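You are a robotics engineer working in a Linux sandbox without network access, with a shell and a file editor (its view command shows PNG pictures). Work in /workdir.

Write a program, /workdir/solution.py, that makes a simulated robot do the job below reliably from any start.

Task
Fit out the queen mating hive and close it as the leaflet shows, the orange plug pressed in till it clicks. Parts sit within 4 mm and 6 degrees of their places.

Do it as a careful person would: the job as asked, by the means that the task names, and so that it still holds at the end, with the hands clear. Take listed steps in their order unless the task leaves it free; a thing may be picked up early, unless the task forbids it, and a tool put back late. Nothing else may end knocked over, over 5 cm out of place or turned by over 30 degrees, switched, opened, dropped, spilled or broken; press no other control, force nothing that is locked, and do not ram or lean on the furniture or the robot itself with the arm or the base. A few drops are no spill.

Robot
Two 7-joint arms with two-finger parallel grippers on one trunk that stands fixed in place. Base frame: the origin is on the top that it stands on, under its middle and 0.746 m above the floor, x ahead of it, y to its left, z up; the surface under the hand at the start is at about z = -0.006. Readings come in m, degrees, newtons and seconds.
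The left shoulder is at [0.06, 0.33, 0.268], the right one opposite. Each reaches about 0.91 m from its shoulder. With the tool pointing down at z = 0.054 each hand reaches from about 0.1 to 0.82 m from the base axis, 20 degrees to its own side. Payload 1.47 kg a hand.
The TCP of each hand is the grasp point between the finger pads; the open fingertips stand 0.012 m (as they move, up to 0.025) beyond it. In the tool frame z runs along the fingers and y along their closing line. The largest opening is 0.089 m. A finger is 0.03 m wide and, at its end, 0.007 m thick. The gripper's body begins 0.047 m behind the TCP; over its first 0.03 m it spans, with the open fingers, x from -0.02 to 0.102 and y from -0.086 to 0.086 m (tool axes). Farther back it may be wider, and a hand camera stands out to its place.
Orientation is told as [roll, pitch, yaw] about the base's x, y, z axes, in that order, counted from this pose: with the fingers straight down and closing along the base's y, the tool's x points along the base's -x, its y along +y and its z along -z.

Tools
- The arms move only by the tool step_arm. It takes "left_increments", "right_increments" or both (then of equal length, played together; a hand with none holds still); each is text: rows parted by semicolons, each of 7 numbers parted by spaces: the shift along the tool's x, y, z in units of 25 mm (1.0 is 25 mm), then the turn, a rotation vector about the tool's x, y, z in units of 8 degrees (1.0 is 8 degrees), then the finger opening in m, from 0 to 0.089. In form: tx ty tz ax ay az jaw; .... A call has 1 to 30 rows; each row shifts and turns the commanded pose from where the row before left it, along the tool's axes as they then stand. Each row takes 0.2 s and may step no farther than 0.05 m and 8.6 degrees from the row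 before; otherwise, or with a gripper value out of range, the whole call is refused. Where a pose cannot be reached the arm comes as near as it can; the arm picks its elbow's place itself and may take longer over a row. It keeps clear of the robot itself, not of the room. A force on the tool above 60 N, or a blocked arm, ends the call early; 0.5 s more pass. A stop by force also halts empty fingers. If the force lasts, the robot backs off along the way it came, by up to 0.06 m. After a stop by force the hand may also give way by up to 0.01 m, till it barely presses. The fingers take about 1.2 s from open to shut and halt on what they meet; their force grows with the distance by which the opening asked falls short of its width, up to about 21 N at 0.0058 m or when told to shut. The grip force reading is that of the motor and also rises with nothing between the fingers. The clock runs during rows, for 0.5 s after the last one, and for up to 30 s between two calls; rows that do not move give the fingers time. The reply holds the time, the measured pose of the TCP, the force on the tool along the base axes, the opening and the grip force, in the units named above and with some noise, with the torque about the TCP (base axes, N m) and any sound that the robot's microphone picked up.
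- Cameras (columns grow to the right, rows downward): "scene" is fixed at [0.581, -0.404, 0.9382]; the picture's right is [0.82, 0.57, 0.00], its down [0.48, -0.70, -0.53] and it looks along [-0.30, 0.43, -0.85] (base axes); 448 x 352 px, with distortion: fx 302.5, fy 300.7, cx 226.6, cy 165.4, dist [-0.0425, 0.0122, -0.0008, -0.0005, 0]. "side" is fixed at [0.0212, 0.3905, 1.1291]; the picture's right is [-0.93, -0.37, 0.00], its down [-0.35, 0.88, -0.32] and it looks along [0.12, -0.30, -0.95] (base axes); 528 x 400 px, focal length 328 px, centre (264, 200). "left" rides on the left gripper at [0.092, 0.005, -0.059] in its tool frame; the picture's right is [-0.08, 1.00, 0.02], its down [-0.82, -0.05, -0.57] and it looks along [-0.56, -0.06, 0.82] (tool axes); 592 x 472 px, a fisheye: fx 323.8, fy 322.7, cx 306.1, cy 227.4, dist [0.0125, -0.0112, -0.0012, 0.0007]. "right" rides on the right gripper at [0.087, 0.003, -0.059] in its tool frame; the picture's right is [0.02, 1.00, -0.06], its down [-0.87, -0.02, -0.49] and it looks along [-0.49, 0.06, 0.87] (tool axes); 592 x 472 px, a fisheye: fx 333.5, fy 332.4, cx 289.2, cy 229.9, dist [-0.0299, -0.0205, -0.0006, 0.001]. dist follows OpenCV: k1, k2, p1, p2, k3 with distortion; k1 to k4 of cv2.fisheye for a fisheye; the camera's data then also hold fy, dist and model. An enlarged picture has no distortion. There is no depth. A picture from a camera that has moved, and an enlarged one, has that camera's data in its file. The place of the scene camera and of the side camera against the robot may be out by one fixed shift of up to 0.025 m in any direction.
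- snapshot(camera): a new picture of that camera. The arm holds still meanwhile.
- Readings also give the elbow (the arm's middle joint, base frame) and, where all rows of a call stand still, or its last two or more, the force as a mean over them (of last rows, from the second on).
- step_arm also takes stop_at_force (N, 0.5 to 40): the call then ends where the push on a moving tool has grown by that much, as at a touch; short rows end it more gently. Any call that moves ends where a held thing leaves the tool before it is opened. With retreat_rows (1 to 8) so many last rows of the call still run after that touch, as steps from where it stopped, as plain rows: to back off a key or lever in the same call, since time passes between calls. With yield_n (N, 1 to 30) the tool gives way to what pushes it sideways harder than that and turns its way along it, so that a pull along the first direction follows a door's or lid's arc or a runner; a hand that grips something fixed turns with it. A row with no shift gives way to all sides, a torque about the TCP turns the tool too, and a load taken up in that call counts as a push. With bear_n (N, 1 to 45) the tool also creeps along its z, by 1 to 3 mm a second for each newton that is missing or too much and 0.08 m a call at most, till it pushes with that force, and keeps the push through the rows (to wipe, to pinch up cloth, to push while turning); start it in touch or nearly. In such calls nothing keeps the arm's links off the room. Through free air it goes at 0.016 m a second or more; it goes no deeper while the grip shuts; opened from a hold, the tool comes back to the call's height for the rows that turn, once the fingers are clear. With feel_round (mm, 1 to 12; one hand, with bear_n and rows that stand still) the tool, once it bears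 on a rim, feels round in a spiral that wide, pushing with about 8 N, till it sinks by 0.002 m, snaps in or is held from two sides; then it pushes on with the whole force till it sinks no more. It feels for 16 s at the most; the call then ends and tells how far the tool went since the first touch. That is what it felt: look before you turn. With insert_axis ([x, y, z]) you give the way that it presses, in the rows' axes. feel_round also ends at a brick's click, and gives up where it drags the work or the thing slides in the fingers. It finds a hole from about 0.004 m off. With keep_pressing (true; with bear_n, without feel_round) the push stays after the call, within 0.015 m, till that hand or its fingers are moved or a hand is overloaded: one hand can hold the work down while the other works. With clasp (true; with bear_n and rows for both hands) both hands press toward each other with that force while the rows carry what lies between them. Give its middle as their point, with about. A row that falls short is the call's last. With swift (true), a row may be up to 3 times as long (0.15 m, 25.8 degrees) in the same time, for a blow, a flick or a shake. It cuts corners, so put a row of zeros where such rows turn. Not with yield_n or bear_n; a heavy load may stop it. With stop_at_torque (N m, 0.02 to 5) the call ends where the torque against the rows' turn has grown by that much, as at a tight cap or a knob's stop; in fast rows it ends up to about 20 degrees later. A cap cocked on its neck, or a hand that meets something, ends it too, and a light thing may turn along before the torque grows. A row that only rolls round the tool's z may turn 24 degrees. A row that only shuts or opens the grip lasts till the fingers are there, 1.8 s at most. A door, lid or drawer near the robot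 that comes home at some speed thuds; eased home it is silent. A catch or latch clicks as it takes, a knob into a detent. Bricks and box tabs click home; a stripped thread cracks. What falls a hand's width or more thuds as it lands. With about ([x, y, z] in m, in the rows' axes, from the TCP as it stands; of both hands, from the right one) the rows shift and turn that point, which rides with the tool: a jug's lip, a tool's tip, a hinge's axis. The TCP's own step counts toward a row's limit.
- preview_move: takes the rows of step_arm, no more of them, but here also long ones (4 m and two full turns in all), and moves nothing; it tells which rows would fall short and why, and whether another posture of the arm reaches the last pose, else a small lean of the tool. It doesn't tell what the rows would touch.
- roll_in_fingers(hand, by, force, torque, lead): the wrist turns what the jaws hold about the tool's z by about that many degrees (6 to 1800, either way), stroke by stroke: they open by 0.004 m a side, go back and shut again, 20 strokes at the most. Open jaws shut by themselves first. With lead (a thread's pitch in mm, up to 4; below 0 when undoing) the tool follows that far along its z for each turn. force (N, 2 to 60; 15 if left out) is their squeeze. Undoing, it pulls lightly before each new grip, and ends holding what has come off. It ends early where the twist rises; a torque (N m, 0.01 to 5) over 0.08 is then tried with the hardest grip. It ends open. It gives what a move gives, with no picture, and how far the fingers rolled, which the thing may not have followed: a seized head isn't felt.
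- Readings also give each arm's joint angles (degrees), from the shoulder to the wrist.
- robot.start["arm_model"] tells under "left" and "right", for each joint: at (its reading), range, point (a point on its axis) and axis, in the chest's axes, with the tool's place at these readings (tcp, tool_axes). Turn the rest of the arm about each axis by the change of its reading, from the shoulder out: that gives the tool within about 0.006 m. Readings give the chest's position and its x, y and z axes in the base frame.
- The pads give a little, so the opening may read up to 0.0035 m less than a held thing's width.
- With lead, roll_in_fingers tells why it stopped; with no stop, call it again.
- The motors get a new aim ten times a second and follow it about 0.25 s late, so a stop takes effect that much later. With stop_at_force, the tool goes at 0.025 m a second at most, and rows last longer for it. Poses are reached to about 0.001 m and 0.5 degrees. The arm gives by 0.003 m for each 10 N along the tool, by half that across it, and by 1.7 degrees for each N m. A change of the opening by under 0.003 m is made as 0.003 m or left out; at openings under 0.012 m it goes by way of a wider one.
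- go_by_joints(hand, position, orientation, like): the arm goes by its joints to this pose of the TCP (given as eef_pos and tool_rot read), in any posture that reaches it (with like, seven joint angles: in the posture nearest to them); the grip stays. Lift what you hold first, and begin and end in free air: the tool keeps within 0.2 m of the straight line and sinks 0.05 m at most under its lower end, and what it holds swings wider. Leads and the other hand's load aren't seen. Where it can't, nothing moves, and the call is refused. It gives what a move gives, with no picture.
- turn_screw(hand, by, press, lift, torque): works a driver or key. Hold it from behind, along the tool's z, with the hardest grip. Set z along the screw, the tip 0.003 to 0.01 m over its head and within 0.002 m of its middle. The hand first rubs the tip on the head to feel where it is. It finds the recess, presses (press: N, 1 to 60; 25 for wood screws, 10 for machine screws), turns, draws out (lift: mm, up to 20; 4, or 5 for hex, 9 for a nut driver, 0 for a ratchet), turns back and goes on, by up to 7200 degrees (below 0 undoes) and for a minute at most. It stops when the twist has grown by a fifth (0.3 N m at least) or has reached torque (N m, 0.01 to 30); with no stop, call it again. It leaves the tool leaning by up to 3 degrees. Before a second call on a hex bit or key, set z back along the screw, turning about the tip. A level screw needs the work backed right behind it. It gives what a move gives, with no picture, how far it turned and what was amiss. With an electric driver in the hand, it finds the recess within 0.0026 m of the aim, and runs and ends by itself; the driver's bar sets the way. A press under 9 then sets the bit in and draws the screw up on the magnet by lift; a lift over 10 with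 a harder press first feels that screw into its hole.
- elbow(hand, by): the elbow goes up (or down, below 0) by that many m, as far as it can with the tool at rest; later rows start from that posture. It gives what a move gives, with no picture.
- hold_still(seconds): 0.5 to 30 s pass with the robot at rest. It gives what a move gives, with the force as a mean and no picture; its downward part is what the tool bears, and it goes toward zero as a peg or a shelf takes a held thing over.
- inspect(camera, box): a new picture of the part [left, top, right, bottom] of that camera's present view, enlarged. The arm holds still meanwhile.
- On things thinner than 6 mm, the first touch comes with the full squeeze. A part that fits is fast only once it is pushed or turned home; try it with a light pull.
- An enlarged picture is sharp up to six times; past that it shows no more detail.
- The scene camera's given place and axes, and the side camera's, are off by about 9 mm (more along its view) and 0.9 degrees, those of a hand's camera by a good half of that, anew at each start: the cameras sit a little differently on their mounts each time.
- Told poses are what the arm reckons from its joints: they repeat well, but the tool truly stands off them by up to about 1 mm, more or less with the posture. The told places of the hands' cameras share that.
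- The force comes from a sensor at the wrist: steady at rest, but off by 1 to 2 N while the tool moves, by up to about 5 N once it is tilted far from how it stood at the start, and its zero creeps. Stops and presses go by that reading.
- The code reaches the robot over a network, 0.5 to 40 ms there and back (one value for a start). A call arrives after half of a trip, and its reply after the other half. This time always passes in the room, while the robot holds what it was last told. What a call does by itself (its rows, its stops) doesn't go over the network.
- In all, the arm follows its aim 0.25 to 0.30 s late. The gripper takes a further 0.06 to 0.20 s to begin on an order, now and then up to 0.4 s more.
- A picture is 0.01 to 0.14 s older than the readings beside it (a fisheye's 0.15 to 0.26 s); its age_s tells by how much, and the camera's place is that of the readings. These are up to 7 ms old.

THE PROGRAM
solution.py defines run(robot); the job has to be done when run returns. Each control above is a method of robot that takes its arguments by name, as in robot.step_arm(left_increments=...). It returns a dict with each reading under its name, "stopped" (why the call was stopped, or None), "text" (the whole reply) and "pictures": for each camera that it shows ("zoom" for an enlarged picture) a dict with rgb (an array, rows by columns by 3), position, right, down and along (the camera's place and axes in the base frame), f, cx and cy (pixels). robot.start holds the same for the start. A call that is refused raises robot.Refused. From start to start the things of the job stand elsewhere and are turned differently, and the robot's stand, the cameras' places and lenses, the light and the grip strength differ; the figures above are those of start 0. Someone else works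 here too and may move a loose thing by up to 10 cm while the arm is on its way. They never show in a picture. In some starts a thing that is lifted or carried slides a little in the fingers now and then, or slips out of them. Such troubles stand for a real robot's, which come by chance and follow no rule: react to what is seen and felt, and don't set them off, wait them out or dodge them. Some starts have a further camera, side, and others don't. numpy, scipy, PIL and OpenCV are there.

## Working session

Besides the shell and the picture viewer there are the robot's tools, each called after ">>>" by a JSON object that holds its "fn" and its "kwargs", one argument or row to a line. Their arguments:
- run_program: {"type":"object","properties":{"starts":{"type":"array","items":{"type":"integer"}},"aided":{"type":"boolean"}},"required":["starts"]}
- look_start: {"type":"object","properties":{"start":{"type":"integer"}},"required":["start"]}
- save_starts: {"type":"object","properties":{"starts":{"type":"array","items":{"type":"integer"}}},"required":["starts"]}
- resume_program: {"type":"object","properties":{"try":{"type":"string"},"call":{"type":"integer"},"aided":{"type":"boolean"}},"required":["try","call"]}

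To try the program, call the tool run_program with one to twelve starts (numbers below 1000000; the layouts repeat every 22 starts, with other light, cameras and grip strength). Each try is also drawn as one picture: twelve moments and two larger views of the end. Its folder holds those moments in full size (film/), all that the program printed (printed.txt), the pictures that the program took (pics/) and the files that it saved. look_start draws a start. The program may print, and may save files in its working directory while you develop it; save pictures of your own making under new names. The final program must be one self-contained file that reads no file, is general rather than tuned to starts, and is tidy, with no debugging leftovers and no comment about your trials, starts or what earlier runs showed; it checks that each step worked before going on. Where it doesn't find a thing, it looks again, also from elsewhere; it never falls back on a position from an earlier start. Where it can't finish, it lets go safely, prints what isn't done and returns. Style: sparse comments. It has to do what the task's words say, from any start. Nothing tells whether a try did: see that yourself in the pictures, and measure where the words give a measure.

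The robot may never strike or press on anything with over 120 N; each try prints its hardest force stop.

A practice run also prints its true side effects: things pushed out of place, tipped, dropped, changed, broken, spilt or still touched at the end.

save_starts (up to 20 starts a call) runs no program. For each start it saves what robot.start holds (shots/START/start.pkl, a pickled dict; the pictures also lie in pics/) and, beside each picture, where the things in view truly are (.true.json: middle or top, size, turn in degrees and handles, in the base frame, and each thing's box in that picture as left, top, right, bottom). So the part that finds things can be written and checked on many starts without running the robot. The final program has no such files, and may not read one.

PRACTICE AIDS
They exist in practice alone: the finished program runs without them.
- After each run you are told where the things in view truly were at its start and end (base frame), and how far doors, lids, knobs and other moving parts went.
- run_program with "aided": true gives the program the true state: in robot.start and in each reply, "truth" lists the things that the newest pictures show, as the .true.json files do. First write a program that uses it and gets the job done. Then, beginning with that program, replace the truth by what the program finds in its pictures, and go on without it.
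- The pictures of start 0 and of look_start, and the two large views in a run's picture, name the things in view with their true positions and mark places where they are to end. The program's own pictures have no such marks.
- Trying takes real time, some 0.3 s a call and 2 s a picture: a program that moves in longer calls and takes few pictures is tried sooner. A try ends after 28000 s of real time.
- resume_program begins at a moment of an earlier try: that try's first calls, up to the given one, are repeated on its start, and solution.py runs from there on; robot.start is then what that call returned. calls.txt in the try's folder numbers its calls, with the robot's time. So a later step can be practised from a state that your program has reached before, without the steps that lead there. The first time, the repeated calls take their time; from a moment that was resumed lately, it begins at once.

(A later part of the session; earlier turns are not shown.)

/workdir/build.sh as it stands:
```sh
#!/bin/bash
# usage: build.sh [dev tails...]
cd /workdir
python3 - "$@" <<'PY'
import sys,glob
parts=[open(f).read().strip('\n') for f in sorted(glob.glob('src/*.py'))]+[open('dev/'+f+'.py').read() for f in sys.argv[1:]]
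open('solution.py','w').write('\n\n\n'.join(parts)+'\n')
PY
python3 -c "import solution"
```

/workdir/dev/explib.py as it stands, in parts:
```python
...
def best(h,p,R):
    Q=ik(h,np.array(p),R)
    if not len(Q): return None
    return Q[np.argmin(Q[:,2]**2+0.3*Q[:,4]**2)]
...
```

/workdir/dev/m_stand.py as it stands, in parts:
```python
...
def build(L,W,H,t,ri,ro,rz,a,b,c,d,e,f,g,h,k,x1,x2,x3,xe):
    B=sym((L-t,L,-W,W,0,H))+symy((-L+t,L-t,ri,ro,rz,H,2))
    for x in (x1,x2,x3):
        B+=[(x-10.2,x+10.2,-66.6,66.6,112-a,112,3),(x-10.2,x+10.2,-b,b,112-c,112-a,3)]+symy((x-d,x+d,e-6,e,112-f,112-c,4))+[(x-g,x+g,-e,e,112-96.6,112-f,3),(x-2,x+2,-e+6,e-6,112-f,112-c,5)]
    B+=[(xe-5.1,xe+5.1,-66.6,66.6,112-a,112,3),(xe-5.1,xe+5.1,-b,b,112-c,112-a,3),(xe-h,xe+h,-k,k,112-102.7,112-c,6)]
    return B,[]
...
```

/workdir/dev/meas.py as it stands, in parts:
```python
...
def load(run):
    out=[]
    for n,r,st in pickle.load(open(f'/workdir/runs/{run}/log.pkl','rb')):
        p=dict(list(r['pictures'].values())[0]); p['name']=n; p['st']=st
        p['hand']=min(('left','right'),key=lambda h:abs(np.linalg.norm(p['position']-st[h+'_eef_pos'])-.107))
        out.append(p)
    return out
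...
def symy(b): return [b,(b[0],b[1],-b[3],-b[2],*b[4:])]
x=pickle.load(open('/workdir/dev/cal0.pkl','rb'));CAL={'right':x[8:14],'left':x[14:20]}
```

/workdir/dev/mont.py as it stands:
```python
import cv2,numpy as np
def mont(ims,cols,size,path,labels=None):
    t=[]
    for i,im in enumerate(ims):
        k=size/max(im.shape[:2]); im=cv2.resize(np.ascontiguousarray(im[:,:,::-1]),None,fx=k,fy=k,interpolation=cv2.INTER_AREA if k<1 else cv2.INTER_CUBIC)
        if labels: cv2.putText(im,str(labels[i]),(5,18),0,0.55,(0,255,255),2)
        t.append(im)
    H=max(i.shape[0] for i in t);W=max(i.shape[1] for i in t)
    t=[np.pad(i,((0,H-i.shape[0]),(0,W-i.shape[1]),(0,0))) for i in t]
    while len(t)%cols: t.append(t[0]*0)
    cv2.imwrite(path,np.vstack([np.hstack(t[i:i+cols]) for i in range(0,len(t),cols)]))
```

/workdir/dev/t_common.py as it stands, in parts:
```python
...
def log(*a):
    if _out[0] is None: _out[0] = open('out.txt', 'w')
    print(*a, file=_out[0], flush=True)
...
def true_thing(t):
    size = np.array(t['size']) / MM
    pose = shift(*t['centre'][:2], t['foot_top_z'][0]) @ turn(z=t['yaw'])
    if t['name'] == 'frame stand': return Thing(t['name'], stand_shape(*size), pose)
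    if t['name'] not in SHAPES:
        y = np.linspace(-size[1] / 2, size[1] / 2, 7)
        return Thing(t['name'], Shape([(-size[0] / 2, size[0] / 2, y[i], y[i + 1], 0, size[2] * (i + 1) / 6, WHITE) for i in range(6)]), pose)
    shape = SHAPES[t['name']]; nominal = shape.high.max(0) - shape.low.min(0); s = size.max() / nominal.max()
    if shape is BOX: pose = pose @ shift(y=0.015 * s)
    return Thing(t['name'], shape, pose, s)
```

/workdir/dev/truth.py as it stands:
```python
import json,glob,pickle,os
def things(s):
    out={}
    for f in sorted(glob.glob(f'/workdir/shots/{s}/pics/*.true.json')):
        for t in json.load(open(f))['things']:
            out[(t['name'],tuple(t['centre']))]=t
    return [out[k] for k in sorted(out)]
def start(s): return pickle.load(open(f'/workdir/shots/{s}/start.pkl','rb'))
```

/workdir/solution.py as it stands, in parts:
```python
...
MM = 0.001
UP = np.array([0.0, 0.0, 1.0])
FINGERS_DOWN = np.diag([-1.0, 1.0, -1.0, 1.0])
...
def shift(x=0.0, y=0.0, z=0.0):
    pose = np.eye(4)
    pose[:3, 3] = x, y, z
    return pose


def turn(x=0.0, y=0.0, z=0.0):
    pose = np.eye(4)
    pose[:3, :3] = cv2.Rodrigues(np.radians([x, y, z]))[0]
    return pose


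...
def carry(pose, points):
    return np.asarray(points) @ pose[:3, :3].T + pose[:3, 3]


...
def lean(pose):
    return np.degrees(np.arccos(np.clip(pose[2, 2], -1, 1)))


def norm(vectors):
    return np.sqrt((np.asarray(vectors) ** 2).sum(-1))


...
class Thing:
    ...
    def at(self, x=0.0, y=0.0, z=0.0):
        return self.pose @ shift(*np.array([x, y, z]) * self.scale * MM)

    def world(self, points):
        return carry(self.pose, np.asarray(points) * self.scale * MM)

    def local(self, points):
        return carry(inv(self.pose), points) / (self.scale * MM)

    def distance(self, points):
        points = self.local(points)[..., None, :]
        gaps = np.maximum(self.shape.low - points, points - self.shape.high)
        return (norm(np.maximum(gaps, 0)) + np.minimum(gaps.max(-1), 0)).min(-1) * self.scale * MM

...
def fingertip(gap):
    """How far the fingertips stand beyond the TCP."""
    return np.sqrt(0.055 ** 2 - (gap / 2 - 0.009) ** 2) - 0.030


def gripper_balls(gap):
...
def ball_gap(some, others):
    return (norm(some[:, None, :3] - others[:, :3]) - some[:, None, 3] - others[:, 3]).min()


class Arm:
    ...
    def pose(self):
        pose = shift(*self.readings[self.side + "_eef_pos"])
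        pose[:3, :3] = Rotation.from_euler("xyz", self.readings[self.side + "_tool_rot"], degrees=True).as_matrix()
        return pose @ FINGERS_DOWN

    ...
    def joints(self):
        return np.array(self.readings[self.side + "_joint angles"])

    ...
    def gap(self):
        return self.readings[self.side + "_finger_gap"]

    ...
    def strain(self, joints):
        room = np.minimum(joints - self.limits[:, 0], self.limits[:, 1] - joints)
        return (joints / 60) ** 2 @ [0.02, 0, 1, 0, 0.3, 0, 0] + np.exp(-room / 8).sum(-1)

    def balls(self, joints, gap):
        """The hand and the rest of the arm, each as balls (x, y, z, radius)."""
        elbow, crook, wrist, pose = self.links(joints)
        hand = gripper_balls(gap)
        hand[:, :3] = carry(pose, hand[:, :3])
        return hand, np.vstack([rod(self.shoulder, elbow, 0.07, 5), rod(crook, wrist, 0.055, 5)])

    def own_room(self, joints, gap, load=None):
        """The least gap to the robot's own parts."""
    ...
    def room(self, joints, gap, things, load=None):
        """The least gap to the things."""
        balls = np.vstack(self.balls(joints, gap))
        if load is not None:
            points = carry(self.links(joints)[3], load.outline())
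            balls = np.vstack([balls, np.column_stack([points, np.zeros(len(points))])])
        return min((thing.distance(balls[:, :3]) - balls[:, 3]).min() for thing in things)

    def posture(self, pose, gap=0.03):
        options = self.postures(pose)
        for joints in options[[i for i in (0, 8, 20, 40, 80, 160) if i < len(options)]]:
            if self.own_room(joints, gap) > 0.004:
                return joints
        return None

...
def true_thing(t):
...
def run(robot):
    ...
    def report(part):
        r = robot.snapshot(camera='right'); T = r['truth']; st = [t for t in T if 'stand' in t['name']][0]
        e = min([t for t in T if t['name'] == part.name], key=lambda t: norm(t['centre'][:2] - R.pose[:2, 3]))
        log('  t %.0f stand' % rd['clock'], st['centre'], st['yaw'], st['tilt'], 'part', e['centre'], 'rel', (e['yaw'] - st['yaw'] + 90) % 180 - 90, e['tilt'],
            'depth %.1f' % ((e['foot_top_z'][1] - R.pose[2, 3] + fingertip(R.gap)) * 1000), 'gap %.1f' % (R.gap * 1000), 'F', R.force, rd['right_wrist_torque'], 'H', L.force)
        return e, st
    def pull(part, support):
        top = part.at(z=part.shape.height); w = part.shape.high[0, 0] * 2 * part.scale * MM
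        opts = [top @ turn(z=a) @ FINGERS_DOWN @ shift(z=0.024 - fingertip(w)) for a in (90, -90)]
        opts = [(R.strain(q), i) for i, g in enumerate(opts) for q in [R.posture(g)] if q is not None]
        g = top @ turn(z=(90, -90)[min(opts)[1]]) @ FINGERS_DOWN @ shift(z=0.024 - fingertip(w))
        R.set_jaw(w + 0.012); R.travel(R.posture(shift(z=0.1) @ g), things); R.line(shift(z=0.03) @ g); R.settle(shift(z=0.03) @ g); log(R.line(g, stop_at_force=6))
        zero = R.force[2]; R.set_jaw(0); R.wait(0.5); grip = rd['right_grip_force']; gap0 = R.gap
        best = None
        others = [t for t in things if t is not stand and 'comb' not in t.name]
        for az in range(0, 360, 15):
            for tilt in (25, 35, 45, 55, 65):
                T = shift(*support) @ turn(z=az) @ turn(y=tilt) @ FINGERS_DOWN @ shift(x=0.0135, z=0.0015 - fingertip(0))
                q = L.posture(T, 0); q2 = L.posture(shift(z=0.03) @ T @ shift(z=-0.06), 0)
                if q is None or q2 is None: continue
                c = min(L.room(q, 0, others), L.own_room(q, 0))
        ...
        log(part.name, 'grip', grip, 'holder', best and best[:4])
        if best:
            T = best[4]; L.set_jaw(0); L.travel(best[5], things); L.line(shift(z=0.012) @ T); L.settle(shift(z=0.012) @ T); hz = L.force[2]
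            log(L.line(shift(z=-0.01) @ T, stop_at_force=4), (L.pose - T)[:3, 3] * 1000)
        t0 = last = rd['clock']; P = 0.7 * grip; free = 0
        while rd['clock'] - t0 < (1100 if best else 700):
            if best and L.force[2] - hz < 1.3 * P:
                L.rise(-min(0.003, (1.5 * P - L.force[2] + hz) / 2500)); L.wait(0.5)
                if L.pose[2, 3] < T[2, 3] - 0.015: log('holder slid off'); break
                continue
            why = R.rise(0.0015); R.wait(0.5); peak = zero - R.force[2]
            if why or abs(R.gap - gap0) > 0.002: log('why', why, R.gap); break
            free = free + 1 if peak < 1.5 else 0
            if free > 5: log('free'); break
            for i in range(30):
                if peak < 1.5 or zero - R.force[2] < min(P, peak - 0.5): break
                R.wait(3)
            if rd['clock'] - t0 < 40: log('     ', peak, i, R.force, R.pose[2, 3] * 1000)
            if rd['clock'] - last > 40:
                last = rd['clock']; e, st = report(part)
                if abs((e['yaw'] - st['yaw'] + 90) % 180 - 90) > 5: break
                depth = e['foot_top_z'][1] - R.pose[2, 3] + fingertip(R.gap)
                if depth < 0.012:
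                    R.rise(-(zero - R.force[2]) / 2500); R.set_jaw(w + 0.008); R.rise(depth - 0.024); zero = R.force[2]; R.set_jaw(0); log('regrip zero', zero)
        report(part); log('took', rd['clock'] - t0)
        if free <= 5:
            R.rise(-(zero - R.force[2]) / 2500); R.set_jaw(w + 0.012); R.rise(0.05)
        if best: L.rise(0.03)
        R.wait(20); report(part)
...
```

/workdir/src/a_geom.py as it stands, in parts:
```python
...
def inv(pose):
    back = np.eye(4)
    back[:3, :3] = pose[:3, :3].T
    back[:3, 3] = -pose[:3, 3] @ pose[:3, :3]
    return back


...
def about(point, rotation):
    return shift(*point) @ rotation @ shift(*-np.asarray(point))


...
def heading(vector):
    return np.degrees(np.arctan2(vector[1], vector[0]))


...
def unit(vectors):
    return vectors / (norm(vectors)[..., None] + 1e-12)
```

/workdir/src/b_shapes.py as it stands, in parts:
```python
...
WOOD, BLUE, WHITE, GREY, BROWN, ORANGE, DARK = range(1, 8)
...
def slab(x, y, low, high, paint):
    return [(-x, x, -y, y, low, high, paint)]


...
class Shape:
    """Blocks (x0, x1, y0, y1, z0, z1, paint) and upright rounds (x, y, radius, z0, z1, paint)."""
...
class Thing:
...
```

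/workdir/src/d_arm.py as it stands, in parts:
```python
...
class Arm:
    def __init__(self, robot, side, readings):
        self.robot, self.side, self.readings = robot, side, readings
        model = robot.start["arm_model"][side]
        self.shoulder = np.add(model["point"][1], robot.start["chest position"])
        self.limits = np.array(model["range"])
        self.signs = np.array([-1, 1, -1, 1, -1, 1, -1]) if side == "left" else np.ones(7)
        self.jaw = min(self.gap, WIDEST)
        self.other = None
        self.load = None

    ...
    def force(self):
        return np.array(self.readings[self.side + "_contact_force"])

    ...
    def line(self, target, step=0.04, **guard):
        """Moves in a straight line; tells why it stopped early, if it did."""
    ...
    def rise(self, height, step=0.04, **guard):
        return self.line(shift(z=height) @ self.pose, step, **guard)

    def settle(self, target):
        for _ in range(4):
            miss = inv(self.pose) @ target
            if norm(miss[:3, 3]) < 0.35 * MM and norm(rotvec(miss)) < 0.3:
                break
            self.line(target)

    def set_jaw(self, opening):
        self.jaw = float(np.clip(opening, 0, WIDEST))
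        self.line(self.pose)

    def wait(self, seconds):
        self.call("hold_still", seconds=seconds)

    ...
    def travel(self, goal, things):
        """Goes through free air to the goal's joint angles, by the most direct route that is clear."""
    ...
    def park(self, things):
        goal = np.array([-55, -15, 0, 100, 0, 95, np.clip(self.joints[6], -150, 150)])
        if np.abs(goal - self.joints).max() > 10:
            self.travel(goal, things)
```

```bash
cd /workdir/runs; for s in 0 13 14 16 19 3; do echo == $s; cut -c1-190 013_start$s/out.txt | head -9; done
```

```text
== 0
None
wire queen excluder grip 21.1 holder None
      4.2 3 [ 0.3  0.8 -3.6] 106.89999999999999
  t 110 stand [0.416, -0.265, 0.042] -106.0 0 part [0.443, -0.173, 0.056] rel 0.0 0 depth 24.4 gap 9.9 F [-0.5 -0.8 -3.1] [0.01, -0.18, -0.04] H [ 0.1  0.  -0.1]
  t 223 stand [0.416, -0.264, 0.043] -106.0 0 part [0.443, -0.173, 0.059] rel 0.0 0 depth 23.4 gap 9.9 F [-0.8  0.6 -4.2] [-0.03, -0.13, -0.18] H [-0.1  0.2 -0.1]
  t 310 stand [0.416, -0.264, 0.042] -106.0 0 part [0.443, -0.173, 0.06] rel 0.0 0 depth 22.8 gap 9.9 F [-1.3  0.  -0.7] [0.01, 0.2, 0.01] H [ 0.   0.  -0.2]
  t 361 stand [0.416, -0.264, 0.043] -106.0 0 part [0.443, -0.173, 0.061] rel 0.0 0 depth 22.7 gap 9.9 F [ 0.5  0.7 -2.7] [0.07, 0.27, 0.0] H [ 0.  -0.1 -0.1]
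  t 475 stand [0.416, -0.264, 0.043] -106.0 0 part [0.443, -0.173, 0.064] rel 0.0 0 depth 22.3 gap 9.9 F [-0.1  0.6 -4.3] [-0.01, -0.01, -0.04] H [ 0.1  0.1 -0.5]
  t 602 stand [0.417, -0.263, 0.043] -106.0 0 part [0.443, -0.173, 0.066] rel 0.0 0 depth 22.5 gap 9.9 F [-0.4  0.3 -4.8] [-0.09, -0.21, 0.0] H [ 0.2  0.2 -0.5]
== 13
None
wire queen excluder grip 22.6 holder None
      4.4 3 [-0.8 -1.2 -3.6] 111.0
  t 71 stand [0.365, -0.209, 0.04] -96.0 0 part [0.376, -0.113, 0.056] rel 0.0 0 depth 23.8 gap 10.9 F [-0.4 -1.  -3.5] [-0.05, -0.05, -0.02] H [-0.5 -0.4  0.2]
  t 114 stand [0.365, -0.208, 0.042] -96.0 1 part [0.376, -0.112, 0.06] rel 0.0 0 depth 22.0 gap 10.9 F [-0.6  0.5 -4.7] [0.02, -0.12, -0.2] H [-0.5 -0.4  0.3]
  t 190 stand [0.364, -0.208, 0.04] -97.0 0 part [0.376, -0.112, 0.059] rel 1.0 0 depth 18.1 gap 10.9 F [-0.1  0.  -4.2] [-0.11, -0.06, 0.04] H [-0.2 -0.5  0.2]
  t 241 stand [0.364, -0.208, 0.04] -97.0 0 part [0.376, -0.112, 0.06] rel 1.0 0 depth 18.6 gap 10.9 F [ 0.3  0.7 -5. ] [-0.04, 0.0, 0.05] H [-0.3 -0.4  0.2]
  t 287 stand [0.364, -0.208, 0.041] -97.0 0 part [0.376, -0.112, 0.063] rel 1.0 0 depth 18.0 gap 10.9 F [ 0.2  0.4 -5. ] [-0.04, -0.02, 0.08] H [-0.3 -0.2  0.3]
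  t 370 stand [0.364, -0.208, 0.043] -97.0 1 part [0.376, -0.113, 0.067] rel 1.0 0 depth 18.8 gap 10.9 F [ 0.3  0.6 -5.1] [-0.03, -0.01, 0.07] H [-0.5 -0.1  0.4]
== 14
None
wire queen excluder grip 27.6 holder None
      2.5999999999999996 10 [ 0.3 -0.1 -1.7] 119.1
  t 122 stand [0.54, 0.153, 0.051] 92.0 0 part [0.543, 0.056, 0.066] rel 2.0 0 depth 23.8 gap 10.4 F [-0.2  0.3 -3.2] [-0.01, 0.07, 0.21] H [0.3 0.  0.5]
  t 163 stand [0.587, 0.143, 0.051] 64.0 0 part [0.543, 0.056, 0.066] rel 29.0 0 depth 20.1 gap 10.4 F [2.1 0.6 0.4] [0.03, 0.04, -0.13] H [0.2 0.2 0.1]
  t 163 stand [0.587, 0.143, 0.051] 64.0 0 part [0.543, 0.056, 0.066] rel 29.0 0 depth 20.1 gap 10.4 F [2.1 0.6 0.4] [0.03, 0.04, -0.13] H [0.2 0.2 0.1]
took 146.1
  t 186 stand [0.587, 0.143, 0.051] 64.0 0 part [0.541, 0.057, 0.062] rel 28.0 4 depth -29.4 gap 22.9 F [0.2 0.4 0.4] [-0.06, 0.04, -0.01] H [0.3 0.2 0.5]
== 16
None
wire queen excluder grip 28.2 holder None
      2.7 10 [ 0.8  0.4 -1.5] 117.5
  t 96 stand [0.476, -0.253, 0.05] -85.0 0 part [0.468, -0.16, 0.064] rel 4.0 0 depth 24.4 gap 10.5 F [-0.1 -0.4 -2.7] [0.02, -0.17, 0.0] H [-0.1 -0.3  0.2]
  t 141 stand [0.438, -0.249, 0.049] -109.0 0 part [0.469, -0.161, 0.07] rel 28.0 1 depth 22.9 gap 10.5 F [ 0.2  0.  -2.3] [0.03, 0.02, 0.08] H [-0.2 -0.7  0. ]
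  t 141 stand [0.438, -0.249, 0.049] -109.0 0 part [0.469, -0.161, 0.07] rel 28.0 1 depth 22.9 gap 10.5 F [ 0.2  0.  -2.3] [0.03, 0.02, 0.08] H [-0.2 -0.7  0. ]
took 122.3
  t 164 stand [0.438, -0.249, 0.049] -109.0 0 part [0.469, -0.161, 0.07] rel 28.0 1 depth -26.9 gap 22.8 F [ 0.  -0.3  0.1] [0.03, 0.0, 0.0] H [-0.1 -0.4 -0.1]
== 19
None
wire queen excluder grip 28.1 holder None
      1.9 3 [-0.2  0.8 -0.6] 117.5
  t 109 stand [0.39, -0.164, 0.048] -123.0 0 part [0.441, -0.086, 0.064] rel 28.0 2 depth 24.0 gap 11.2 F [0.7 1.  1.5] [-0.33, 0.05, 0.31] H [ 0.  -0.2  0.3]
  t 109 stand [0.39, -0.164, 0.048] -123.0 0 part [0.441, -0.086, 0.064] rel 28.0 2 depth 24.0 gap 11.2 F [0.7 1.  1.5] [-0.33, 0.05, 0.31] H [ 0.  -0.2  0.3]
took 92.1
  t 132 stand [0.39, -0.164, 0.048] -123.0 0 part [0.441, -0.087, 0.064] rel 28.0 2 depth -26.2 gap 22.8 F [-0.2 -0.1 -0.3] [0.01, -0.03, 0.0] H [ 0.2 -0.2  0.2]
== 3
None
wire queen excluder grip 28.0 holder None
      1.0 0 [ 0.   0.5 -0.8] 111.0
  t 127 stand [0.349, -0.594, 0.039] -81.0 0 part [0.334, -0.5, 0.057] rel 0.0 0 depth 24.5 gap 10.9 F [ 0.  -0.1 -1.5] [0.01, 0.04, -0.08] H [-0.5  0.2 -0.3]
  t 227 stand [0.39, -0.578, 0.038] -54.0 0 part [0.334, -0.5, 0.059] rel -27.0 0 depth 24.3 gap 10.9 F [-0.4  0.  -0.4] [-0.02, 0.05, -0.09] H [-0.2  0.1 -0.2]
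  t 227 stand [0.39, -0.578, 0.038] -54.0 0 part [0.334, -0.5, 0.059] rel -27.0 0 depth 24.3 gap 10.9 F [-0.4  0.  -0.4] [-0.02, 0.05, -0.09] H [-0.2  0.1 -0.2]
took 208.7
  t 251 stand [0.39, -0.578, 0.038] -54.0 0 part [0.334, -0.5, 0.048] rel -28.0 0 depth -36.6 gap 22.7 F [ 0.  -0.5 -0.1] [0.08, 0.0, 0.0] H [-0.4  0.  -0.2]
```

```bash
cd /workdir/runs && for s in 5 6 11 13; do echo == 012 $s; cut -c1-200 012_start$s/out.txt | sed -n '2,3p;7p'; done; cd ../dev; python3 -c "
from meas import *
V=load('007_start0');W=load('006_start0')
mont([V[17]['rgb'],V[18]['rgb'],W[22]['rgb'],W[23]['rgb'],V[11]['rgb'],V[12]['rgb']],3,592,'../view/a.jpg')
"
```

```text
== 012 5
[47.9 45.9 44.5 43.5 43.2 42.8 42.5 42.2 41.5 41.1 40.8 40.5 40.5] [-0.9, 2.8, 2.7] 20.7
       [0.36, -0.229, 0.051] -88.0 [('c', 0.0, 0), ('c', 0.0, 0), ('c', 0.0, 0), ('c', 0.0, 0), ('w', -1.0, 21)]
       [0.36, -0.23, 0.051] -88.0 [('c', 0.0, 0), ('c', 0.0, 0), ('c', 0.0, 0), ('c', 0.0, 0), ('w', -1.0, 21)]
== 012 6
[47.5 44.4 42.  40.8 40.  39.1 38.4 37.9 37.2 36.7 36.  35.5 34.8] [-0.7, 2.4, 2.6] 28.2
       [0.385, -0.442, 0.043] -92.0 [('c', 0.0, 0), ('c', 0.0, 0), ('c', 0.0, 0), ('c', 3.0, 0), ('w', -3.0, 25)]
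       [0.386, -0.442, 0.043] -92.0 [('c', 0.0, 0), ('c', 0.0, 0), ('c', 0.0, 0), ('c', 3.0, 0), ('w', -2.0, 25)]
== 012 11
[45.5 43.5 42.3 42.  41.5 41.5 41.2 40.9 40.3 40.  40.  39.7 39.1] [-0.8, 2.3, 3.6] 28.0
       [0.477, -0.149, 0.046] -90.0 [('c', 0.0, 0), ('c', 0.0, 0), ('c', 0.0, 0), ('c', 0.0, 0), ('w', -1.0, 19)]
       [0.477, -0.149, 0.046] -90.0 [('c', 0.0, 0), ('c', 0.0, 0), ('c', 0.0, 0), ('c', 0.0, 0), ('w', 0.0, 19)]
== 012 13
[47.7 44.3 41.8 40.9 39.7 38.7 37.5 36.9 36.  34.7 34.1 33.2 32.5] [-0.3, 4.9, 3.0] 22.7
       [0.366, -0.217, 0.04] -95.0 [('c', 6.0, 9), ('c', -1.0, 0), ('c', -1.0, 0), ('c', -5.0, 0), ('w', -4.0, 31)]
       [0.366, -0.217, 0.04] -95.0 [('c', 6.0, 9), ('c', -1.0, 0), ('c', -1.0, 0), ('c', -5.0, 0), ('w', -4.0, 31)]
```

View /workdir/view/a.jpg

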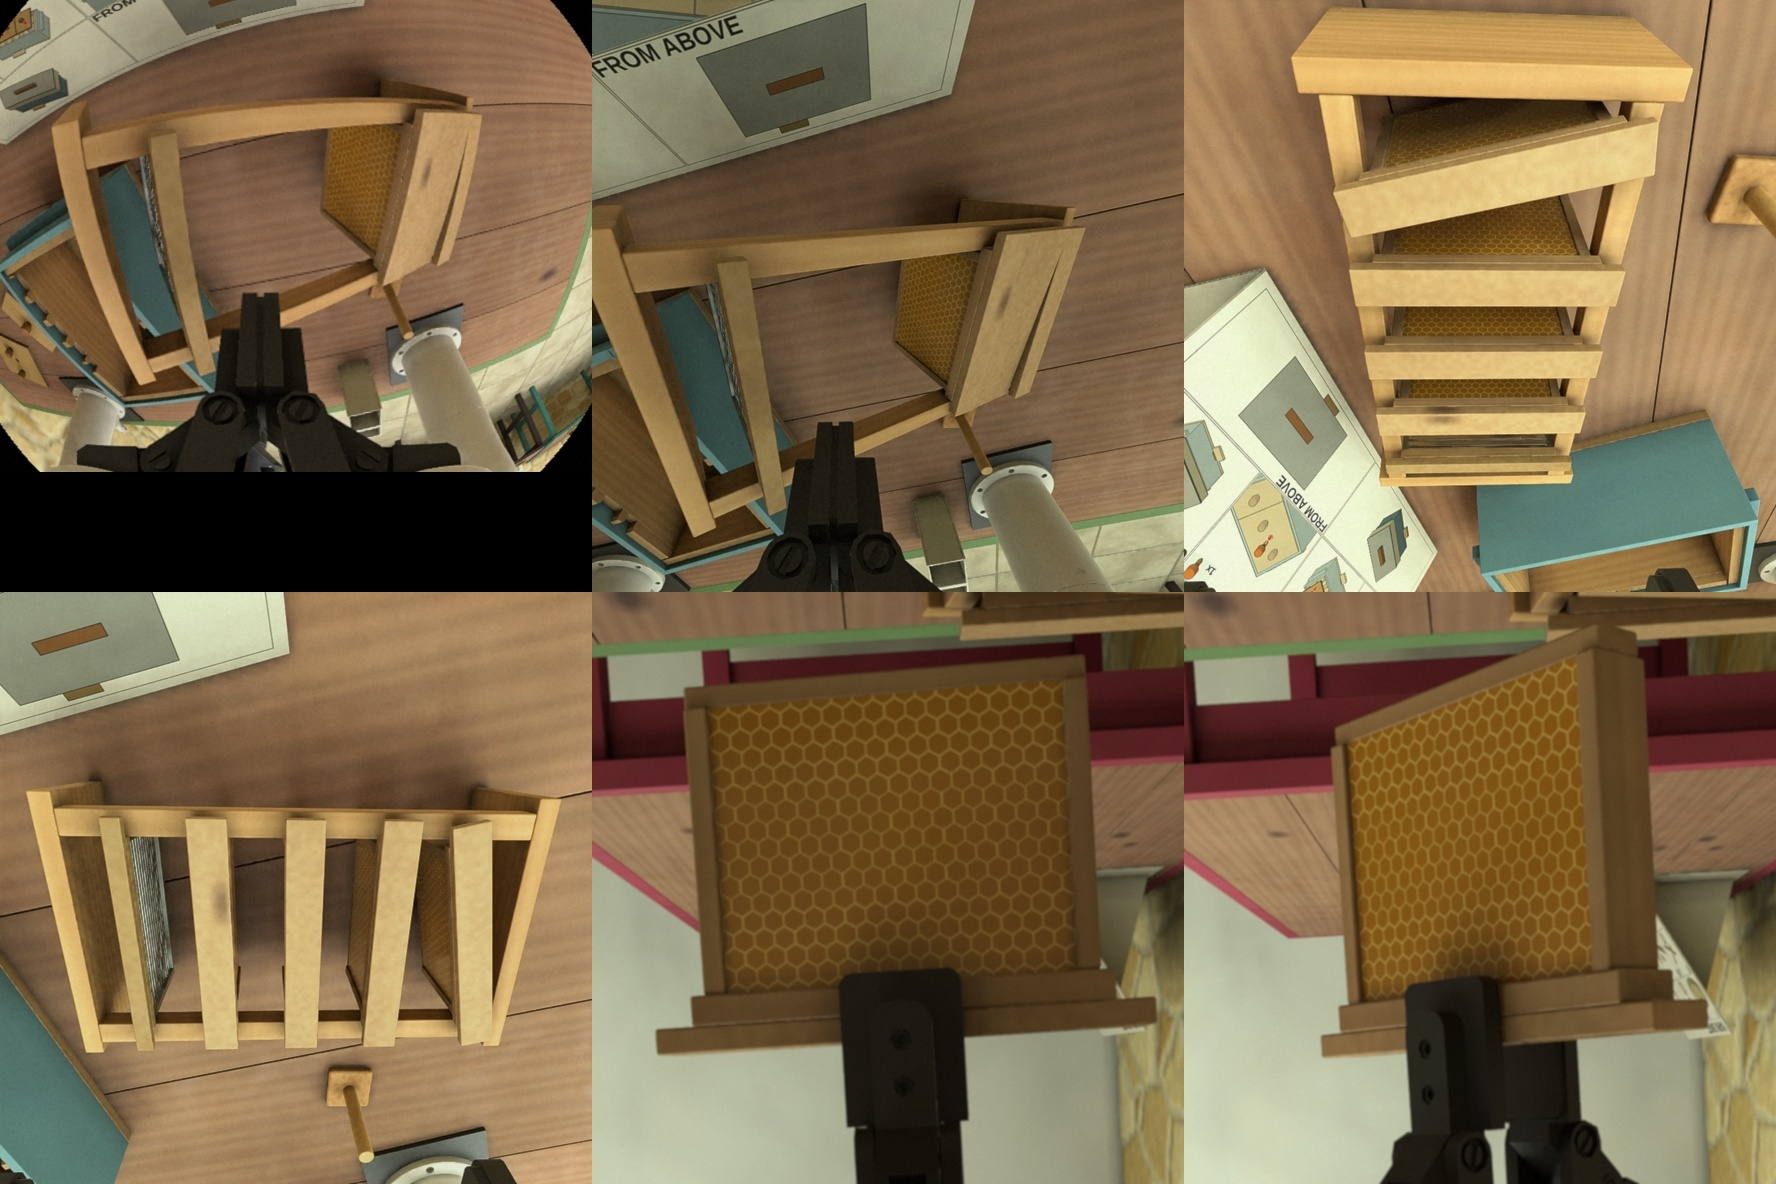

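```bash
cd /workdir && ls -l --time-style=full-iso runs/013_start0/ | cut -c30-120; ls -l --time-style=full-iso solution.py | cut -c30-120
cat > dev/o_hold.py <<'EOF'
import sys;sys.path[:0]=['/workdir','/workdir/dev']
from truth import things as TT, start
from solution import *
def search(R,L,stand,part,things,verbose=False):
    w=part.shape.high[0,0]*2*part.scale*MM; out=[]
    half=stand.shape.high.max(0); X,Y,Hh=half
    spots=[(sx*(X-6),y) for sx in(1,-1) for y in np.linspace(-60,60,7)]+[(x,sy*0.81*Y) for sy in(1,-1) for x in np.linspace(22-X,X-22,11)]
    edges=lambda p:np.concatenate([half[:2]-p[:2],half[:2]+p[:2]])
    leans=[turn(z=az)@turn(y=t)@turn(z=r)@FINGERS_DOWN for t in(0,25,45,60) for az in range(0,360,30) for r in ((0,90,180,270) if t else (0,))]
    hb=gripper_balls(0)
    grips=[]
    for a in(90,-90):
        for y in(0,32,-32):
            g=part.at(0,y,part.shape.height)@turn(z=a)@FINGERS_DOWN@shift(z=0.022-fingertip(w)); q=R.posture(g)
            if q is None: continue
            P=stand.local(g[:3,3])
            for s in spots:
                grips.append((min(((35*edges(np.array(s))+5*edges(np.zeros(2)))/edges(P)).min(),20),a,y,s,g,q))
    grips.sort(key=lambda c:-c[0]-0.01*norm(np.array(c[3])-stand.local(c[4][:3,3])[:2]))
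    rest=[t for t in things if t is not stand and t is not part and t.distance(stand.pose[:3,3])<0.45]
    res={}
    for P,a,y,s,g,q in grips:
        if a in res or P<6: continue
        R.readings[R.side+'_joint angles']=q; R.readings[R.side+'_finger_gap']=w
        pb=R.balls(q,w)[0]; pb=np.vstack([pb+[0,0,z,0] for z in(0,.03,.06,.09)]); best=None
        p=stand.world([*s,Hh])
        for Rm in leans:
            b=hb.copy(); b[:,:3]=carry(Rm,hb[:,:3]); tips=b[b[:,3]<0.004]; low=tips[tips[:,2]<tips[:,2].min()+1e-4].mean(0)
            T=shift(*p-low[:3]+UP*low[3])@Rm; b[:,:3]+=T[:3,3]
            if norm(b[-1,:3]-L.shoulder)>0.72: continue
            c=ball_gap(b,pb)
            if c<0.012: continue
            c2=min((t.distance(b[:,:3])-b[:,3]).min() for t in rest+[part])
            if c2<0.005: continue
            ql=L.posture(T,0)
            if ql is None: continue
            c=min(c,L.own_room(ql,0)); c2=min(c2,L.room(ql,0,rest))
            if c<0.012 or c2<0.005: continue
            sc=L.strain(ql)+lean(T@FINGERS_DOWN)/40-50*min(c,0.03)-50*min(c2,.02)
            if best is None or sc<best[0]: best=(sc,lean(T@FINGERS_DOWN),c*1000,c2*1000)
        if best: res[a]=(round(P),y,np.round(s).tolist(),np.round(best).tolist())
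    return res
for k in (0,1,5,6,8,11,12,13,18,21,3,14,16,17,19):
    class Rb: start=start(k)
    rd=dict(Rb.start);L,R=Arm(Rb,'left',rd),Arm(Rb,'right',rd);L.other,R.other=R,L
    things=[true_thing(t) for t in TT(k) if 'float' not in t['name'] and 'syrup' not in t['name']]; get=lambda n:[t for t in things if n in t.name]
    stand=get('stand')[0]; e=get('excl')[0]
    parts=[e] if k not in(3,14,16,17,19) else sorted(get('comb'),key=lambda t:norm(t.pose[:3,3]-e.pose[:3,3]))
    if len(parts)>1: things.remove(e)
    for p in parts:
        rd['left_joint angles']=[-55,-15,0,100,0,95,0]
        t=time.time(); print(k,p.name[:4],search(R,L,stand,p,things),round(time.time()-t,1),flush=True); things.remove(p)
EOF
python3 dev/o_hold.py
```

```text
048 1970-01-01 00:00:00.000000000 +0000 calls.txt
096 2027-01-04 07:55:11.153964903 +0000 film
663 1970-01-01 00:00:00.000000000 +0000 film.png
719 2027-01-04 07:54:54.305964192 +0000 out.txt
096 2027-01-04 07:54:54.279328366 +0000 pics
  0 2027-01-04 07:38:46.376602109 +0000 printed.txt
361 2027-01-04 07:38:46.093525516 +0000 solution.py
1 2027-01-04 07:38:24.616581375 +0000 solution.py
0 wire {90: (20, -32, [-132.0, 20.0], [-1.0, 45.0, 29.0, 18.0]), -90: (20, -32, [-132.0, 20.0], [-1.0, 45.0, 24.0, 22.0])} 0.4
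1 wire {90: (20, 32, [-133.0, -20.0], [-1.0, 45.0, 17.0, 18.0]), -90: (20, 32, [-133.0, -20.0], [-1.0, 45.0, 29.0, 18.0])} 0.3
5 wire {-90: (20, -32, [-24.0, -64.0], [-0.0, 45.0, 24.0, 7.0]), 90: (20, -32, [-134.0, 20.0], [-1.0, 45.0, 29.0, 9.0])} 0.7
6 wire {90: (20, -32, [-126.0, 20.0], [-1.0, 45.0, 28.0, 16.0]), -90: (20, -32, [-126.0, 20.0], [-1.0, 45.0, 22.0, 16.0])} 0.2
8 wire {90: (20, 32, [-128.0, -20.0], [-1.0, 45.0, 17.0, 17.0]), -90: (20, 32, [-128.0, -20.0], [-1.0, 45.0, 27.0, 17.0])} 0.2
11 wire {-90: (20, -32, [-22.0, -62.0], [0.0, 45.0, 25.0, 6.0]), 90: (20, -32, [-126.0, 20.0], [-1.0, 45.0, 26.0, 14.0])} 0.5
12 wire {90: (20, 32, [-133.0, -20.0], [-0.0, 45.0, 18.0, 14.0]), -90: (20, 32, [-133.0, -20.0], [-1.0, 45.0, 27.0, 14.0])} 0.3
13 wire {90: (20, 32, [-134.0, -20.0], [-0.0, 45.0, 16.0, 17.0]), -90: (20, 32, [-134.0, -20.0], [-1.0, 45.0, 31.0, 17.0])} 0.7
18 wire {90: (20, 32, [-130.0, -20.0], [0.0, 45.0, 18.0, 6.0]), -90: (20, 32, [-130.0, -20.0], [-1.0, 45.0, 29.0, 16.0])} 0.1
21 wire {90: (20, -32, [-126.0, 20.0], [-1.0, 45.0, 27.0, 16.0]), -90: (20, -32, [-126.0, 20.0], [-1.0, 60.0, 31.0, 18.0])} 0.2
3 comb {90: (20, -32, [-93.0, -62.0], [0.0, 60.0, 16.0, 17.0]), -90: (20, -32, [-93.0, -62.0], [0.0, 60.0, 16.0, 17.0])} 0.1
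3 comb {90: (20, -32, [-70.0, -62.0], [-1.0, 60.0, 34.0, 44.0]), -90: (20, -32, [-70.0, -62.0], [-1.0, 60.0, 34.0, 44.0])} 0.1
3 comb {90: (16, -32, [-70.0, -62.0], [-1.0, 60.0, 39.0, 49.0]), -90: (16, -32, [-70.0, -62.0], [-1.0, 60.0, 39.0, 49.0])} 0.2
3 comb {90: (13, -32, [-70.0, -62.0], [-1.0, 60.0, 39.0, 49.0]), -90: (13, -32, [-70.0, -62.0], [-1.0, 60.0, 39.0, 49.0])} 0.4
14 comb {90: (20, 32, [24.0, -60.0], [-1.0, 45.0, 29.0, 5.0]), -90: (20, 32, [24.0, -60.0], [-1.0, 45.0, 29.0, 5.0])} 0.3
14 comb {90: (20, 32, [-71.0, -60.0], [1.0, 45.0, 19.0, 27.0]), -90: (20, 32, [-71.0, -60.0], [1.0, 45.0, 19.0, 27.0])} 0.4
14 comb {90: (20, -32, [-48.0, 60.0], [-1.0, 60.0, 29.0, 56.0]), -90: (20, -32, [-48.0, 60.0], [-1.0, 60.0, 31.0, 52.0])} 0.6
14 comb {} 0.0
16 comb {90: (20, 32, [-91.0, -60.0], [-0.0, 45.0, 13.0, 19.0]), -90: (20, 32, [-91.0, -60.0], [-0.0, 60.0, 19.0, 17.0])} 0.3
16 comb {90: (20, 32, [-68.0, -60.0], [-1.0, 45.0, 26.0, 47.0]), -90: (20, 32, [-68.0, -60.0], [-1.0, 45.0, 26.0, 47.0])} 0.3
16 comb {90: (20, 32, [-46.0, -60.0], [-2.0, 25.0, 28.0, 65.0]), -90: (20, 32, [-46.0, -60.0], [-2.0, 25.0, 28.0, 65.0])} 0.4
16 comb {90: (20, -32, [-23.0, 60.0], [-2.0, 25.0, 47.0, 87.0]), -90: (20, -32, [-23.0, 60.0], [-2.0, 25.0, 47.0, 87.0])} 0.4
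17 comb {90: (20, 32, [-91.0, -60.0], [-0.0, 60.0, 20.0, 21.0]), -90: (20, 32, [-91.0, -60.0], [-0.0, 60.0, 20.0, 21.0])} 0.3
17 comb {90: (20, -32, [-68.0, 60.0], [-1.0, 45.0, 27.0, 40.0]), -90: (20, -32, [-68.0, 60.0], [-1.0, 45.0, 27.0, 40.0])} 0.2
17 comb {90: (20, -32, [-46.0, 60.0], [-2.0, 25.0, 28.0, 62.0]), -90: (20, -32, [-46.0, 60.0], [-2.0, 25.0, 28.0, 62.0])} 0.3
17 comb {90: (20, -32, [-23.0, 60.0], [-2.0, 25.0, 48.0, 97.0]), -90: (20, -32, [-23.0, 60.0], [-2.0, 25.0, 48.0, 97.0])} 0.3
19 comb {90: (20, 32, [-91.0, 61.0], [-0.0, 60.0, 21.0, 21.0]), -90: (20, 32, [-91.0, 61.0], [-0.0, 60.0, 21.0, 21.0])} 0.4
19 comb {90: (20, -32, [-68.0, -61.0], [-1.0, 45.0, 26.0, 34.0]), -90: (20, -32, [-68.0, -61.0], [-1.0, 45.0, 26.0, 34.0])} 0.3
19 comb {90: (20, -32, [-46.0, -61.0], [-2.0, 25.0, 28.0, 38.0]), -90: (20, -32, [-46.0, -61.0], [-2.0, 25.0, 28.0, 38.0])} 0.5
19 comb {90: (20, -32, [-23.0, -61.0], [-2.0, 0.0, 23.0, 93.0]), -90: (20, -32, [-23.0, -61.0], [-2.0, 0.0, 23.0, 93.0])} 0.6
```

```bash
cd /workdir && cat > src/c1_view.py <<'EOF'
# ---------------------------------------------------------------- pictures

def camera_pose(picture):
    pose = shift(*picture["position"])
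    axes = np.column_stack([picture["right"], picture["down"], picture["along"]])
    pose[:3, :3] = Rotation.from_matrix(axes).as_matrix()
    return pose


class Camera:
    """A hand's camera: where it is told to sit on the tool, and how far off that it truly sits."""

    def __init__(self, picture, tool):
        self.lens = {key: value for key, value in picture.items() if key != "rgb"}
        self.size = np.array(picture["rgb"].shape[1::-1])
        self.mount = inv(tool) @ camera_pose(picture)
        self.pose = np.eye(4)


def project(lens, points):
    if lens.get("model") == "fisheye":
        radius = norm(points[..., :2]) + 1e-12
        angle = np.minimum(np.arctan2(radius, points[..., 2]), 1.4)
        gain = angle * np.polyval([*lens["dist"][::-1], 1], angle ** 2) / radius
    else:
        gain = 1 / np.maximum(points[..., 2], 0.005)
    focal = np.array([lens["f"], lens.get("fy", lens["f"])])
    return points[..., :2] * gain[..., None] * focal + [lens["cx"] - 0.5, lens["cy"] - 0.5]
EOF
python3 - <<'EOF'
s=open('/workdir/src/d_arm.py').read()
s=s.replace("""        self.other = None
""","""        self.camera = Camera(robot.start["pictures"][side], self.pose)
        self.other = None
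""")
s+='''
    def vantage(self, target, distance, yaw, tilt, things):
        """Joint angles that show the target to the camera, from as near to the asked side as the arm reaches."""
        facing = heading(target - self.shoulder)
        aim = carry(self.camera.mount, unit(np.array([0, -0.2, 1])) * distance)
        for slant, swing in itertools.product((0, 15, -15, 30, 45), (0, -25, 25, -50, 50)):
            pose = (shift(*target) @ turn(z=facing) @ turn(y=-slant) @ turn(z=yaw + swing) @ turn(y=tilt)
                    @ FINGERS_DOWN @ shift(*-aim))
            joints = self.posture(pose, self.gap)
            if joints is not None and self.strain(joints) < 2 and self.room(joints, self.gap, things) > 0.03:
                return joints
        return None
'''
open('/workdir/src/d_arm.py','w').write(s)
EOF
cat > dev/t_pull.py <<'EOF'
def run(robot):
    rd = dict(robot.start); L, R = Arm(robot, 'left', rd), Arm(robot, 'right', rd); L.other, R.other = R, L
    seen = {}
    def note(T):
        for t in T: seen[(t['name'], tuple(np.round(t['centre'], 2)))] = t
    note(robot.start['truth']); data = []
    def shot(a, tag, target=None, radius=0):
        a.wait(0.5)
        if target is None: r = robot.snapshot(camera=a.side)
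        else:
            p = carry(inv(a.pose @ a.camera.mount), target); c = project(a.camera.lens, p); w = np.arctan(radius / norm(p)) * a.camera.lens['f']
            r = robot.inspect(camera=a.side, box=[int(v) for v in (*np.maximum(c - w, 0), *np.minimum(c + w, a.camera.size - 1))])
        note(r['truth']); data.append((tag, a.side, list(r['pictures'].values())[0], {k: v for k, v in rd.items() if k not in ('pictures', 'truth', 'text')}))
    rough = [Thing('table', Shape(slab(2000, 2000, -100, 140, WOOD) + [(600, 2000, -2000, 2000, 0, 290, WOOD)]), np.eye(4))]
    for a in sorted((L, R), key=lambda a: -a.pose[1, 3] * np.sign(a.shoulder[1])): a.park(rough)
    box = true_thing([t for t in robot.start['truth'] if 'box' in t['name']][0])
    for a in (L, R):
        sg = -np.sign(a.shoulder[1])
        for az, rad in ((-65, .3), (-25, .5), (15, .55), (55, .33)):
            tgt = a.shoulder * [1, 1, 0] + turn(z=az * sg)[:3, 0] * rad
            q = a.vantage(tgt, 0.55, 180, 20, rough)
            if q is None: log('no survey', az); continue
            a.travel(q, rough); shot(a, 'survey')
        things = [true_thing(t) for t in seen.values()]
        for yaw, tilt, dist in ((20, 30, .3), (100, 0, .36), (180, 45, .28), (180, -10, .26), (270, 18, .24)):
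            tgt = box.world([0, 0, 110]); q = a.vantage(tgt, dist, yaw, tilt, things)
            if q is None: log('no view', a.side, yaw, tilt); continue
            try: a.travel(q, things)
            except Failed as f: log(f); continue
            log(a.side, yaw, tilt, np.round(q), np.abs(q - a.joints).max()); shot(a, 'box', tgt, 0.17)
        a.park(things)
    pickle.dump((data, list(seen.values()), {k: v for k, v in robot.start.items()}), open('log.pkl', 'wb')); log('survey done', rd['clock'])
    things = [true_thing(t) for t in seen.values()]
    get = lambda n: [t for t in things if n in t.name]
    stand = get('stand')[0]; table = Thing('table', Shape(slab(2000, 2000, -100, 0, WOOD)), shift(z=stand.pose[2, 3])); things.append(table)
    yaw0 = heading(stand.pose[:3, 0])
    def report(part, say=True):
        r = robot.snapshot(camera='right'); T = r['truth']; st = [t for t in T if 'stand' in t['name']][0]
        e = min([t for t in T if t['name'] == part.name], key=lambda t: norm(t['centre'][:2] - part.pose[:2, 3]))
        if say: log('  t %.0f stand' % rd['clock'], st['centre'], st['yaw'], st['tilt'], 'part', e['centre'], 'rel', (e['yaw'] - st['yaw'] + 90) % 180 - 90, e['tilt'],
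            'depth %.1f' % ((e['foot_top_z'][1] - R.pose[2, 3] + fingertip(R.gap)) * 1000), 'gap %.1f' % (R.gap * 1000), 'F', R.force, 'H', L.force)
        return e, st
    def search(part, w):
        half = stand.shape.high.max(0); X, Y, Hh = half
        spots = [(sx * (X - 6), y) for sx in (1, -1) for y in np.linspace(-60, 60, 7)] + [(x, sy * 0.81 * Y) for sy in (1, -1) for x in np.linspace(22 - X, X - 22, 11)]
        edges = lambda p: np.concatenate([half[:2] - p[:2], half[:2] + p[:2]])
        leans = [turn(z=az) @ turn(y=t) @ turn(z=r) @ FINGERS_DOWN for t in (0, 25, 45, 60) for az in range(0, 360, 30) for r in ((0, 180) if t else (0,))]
        hb = gripper_balls(0); grips = []
        for a in (90, -90):
            for y in (0, 32, -32):
                g = part.at(0, y, part.shape.height) @ turn(z=a) @ FINGERS_DOWN @ shift(z=0.022 - fingertip(w)); q = R.posture(g)
                if q is None or R.strain(q) > 0.8: continue
                P = stand.local(g[:3, 3])
                for s in spots: grips.append((min(((35 * edges(np.array(s)) + 5 * edges(np.zeros(2))) / edges(P)).min(), 22), a, y, s, g, q))
        grips.sort(key=lambda c: -c[0] - 0.01 * norm(np.array(c[3]) - stand.local(c[4][:3, 3])[:2]))
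        rest = [t for t in things if t is not stand and t is not part and t.distance(stand.pose[:3, 3]) < 0.45]; keep = dict(rd)
        for P, a, y, s, g, q in grips:
            rd['right_joint angles'] = q; rd['right_finger_gap'] = w
            pb = R.balls(q, w + .01)[0]; pb = np.vstack([pb + [0, 0, z, 0] for z in (0, .03, .06, .09)]); best = None
            p = stand.world([*s, Hh])
            for Rm in leans:
                b = hb.copy(); b[:, :3] = carry(Rm, hb[:, :3]); tips = b[b[:, 3] < 0.004]; low = tips[tips[:, 2] < tips[:, 2].min() + 1e-4].mean(0)
                T = shift(*p - low[:3] + UP * low[3]) @ Rm; b[:, :3] += T[:3, 3]
                if norm(b[-1, :3] - L.shoulder) > 0.72: continue
                c = ball_gap(b, pb)
                if c < 0.015: continue
                c2 = min((t.distance(b[:, :3]) - b[:, 3]).min() for t in rest + [part])
                if c2 < 0.005: continue
                ql = L.posture(T, 0)
                if ql is None: continue
                c = min(c, L.own_room(ql, 0)); c2 = min(c2, L.room(ql, 0, rest))
                if c < 0.015 or c2 < 0.005: continue
                sc = L.strain(ql) + lean(T @ FINGERS_DOWN) / 40 - 50 * min(c, 0.03) - 50 * min(c2, .02)
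                if best is None or sc < best[0]: best = (sc, T, g, P, (a, y, s, lean(T @ FINGERS_DOWN), c, c2))
            if best: break
        rd.update(keep); return best
    def pull(part, two):
        w = part.shape.high[0, 0] * 2 * part.scale * MM
        best = search(part, w); _, T, g, P, info = best; log(part.name, P, info)
        if not two: g = part.at(0, 0, part.shape.height) @ turn(z=info[0]) @ FINGERS_DOWN @ shift(z=0.022 - fingertip(w))
        R.set_jaw(w + 0.012); R.travel(R.posture(shift(z=0.1) @ g), things); R.line(shift(z=0.03) @ g); R.settle(shift(z=0.03) @ g); log(R.line(g, stop_at_force=6))
        zero = R.force[2]; R.set_jaw(0); R.wait(0.5); grip = rd['right_grip_force']; gap0 = R.gap
        if two:
            back = shift(z=0.02) @ T @ shift(z=-0.07)
            L.set_jaw(0); L.travel(L.posture(back, 0), things); L.line(shift(z=0.008) @ T); L.settle(shift(z=0.008) @ T); hz = L.force[2]
            log(L.line(shift(z=-0.01) @ T, stop_at_force=4), (L.pose - T)[:3, 3] * 1000)
        t0 = last = rd['clock']; H = 35 * min(1, 0.75 * grip / (0.9 * P)); P = min(0.75 * grip, 0.9 * P); free = 0; lift = 0; n = 0; zl = R.pose[2, 3]; log('grip', grip, 'P', P, 'H', H)
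        while rd['clock'] - t0 < 1100:
            if two and L.force[2] - hz < min(H - 4, 12 + 1.5 * (zero - R.force[2])):
                L.rise(-0.002); L.wait(0.5)
                if L.pose[2, 3] < T[2, 3] - 0.01: log('holder slid off'); break
                continue
            F = zero - R.force[2]
            if F < P - 1 and lift < 0.002:
                why = R.rise(min(0.002, (P + 1 - F) / 2300)); R.wait(0.5)
                if why: log('why', why, R.gap); break
            else: R.wait(4)
            if rd['clock'] - t0 < 25: log('     ', R.force, R.pose[2, 3] * 1000, L.force)
            if rd['clock'] - last > (30 if two else 8) or R.pose[2, 3] > zl + 0.003:
                last = rd['clock']; zl = R.pose[2, 3]; n += 1; e, st = report(part); lift = st['centre'][2] - stand.world([0, 0, stand.shape.height / 2])[2]
                if e['foot_top_z'][0] > st['foot_top_z'][1] + 0.003: free = 1; break
                off = (st['yaw'] - yaw0 + 90) % 180 - 90
                if abs(off) >= 2 and not two: R.line(about(e['centre'], turn(z=-off)) @ R.pose); log('turned back', off); last -= 6
                depth = e['foot_top_z'][1] - R.pose[2, 3] + fingertip(R.gap)
                if depth < 0.013 and zero - R.force[2] > 3:
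                    R.rise(-(zero - R.force[2]) / 2300); R.set_jaw(w + 0.008); R.rise(depth - 0.022); zero = R.force[2]; R.set_jaw(0); log('regrip zero', zero); zl = R.pose[2, 3]
        report(part); log('took', rd['clock'] - t0)
        if not free: R.rise(-(zero - R.force[2]) / 2500); R.set_jaw(w + 0.012)
        if two: L.rise(0.025); L.line(back); L.park(things)
        R.rise(0.06); report(part); things.remove(part)
        return free
    e = get('excl')[0]; inter = 112 * e.scale - 0.727 * 2 * stand.shape.high[0, 1]; log('inter', inter)
    try:
        if inter > 8:
            if pull(e, False):
                g = min((box.at(60, 0, 260) @ turn(z=a) @ FINGERS_DOWN for a in (90, -90)), key=lambda g: 9 if R.posture(g) is None else R.strain(R.posture(g)))
                R.travel(R.posture(g), things); R.rise(-0.11, stop_at_force=5); R.set_jaw(0.02); R.rise(0.1)
                pull(min(get('comb'), key=lambda t: norm(t.pose[:3, 3] - e.pose[:3, 3])), True)
        elif inter > 0: pull(e, True)
    except Exception as f:
        import traceback; log(traceback.format_exc())
EOF
./build.sh t_common t_pull
```

```text
(no output)
```

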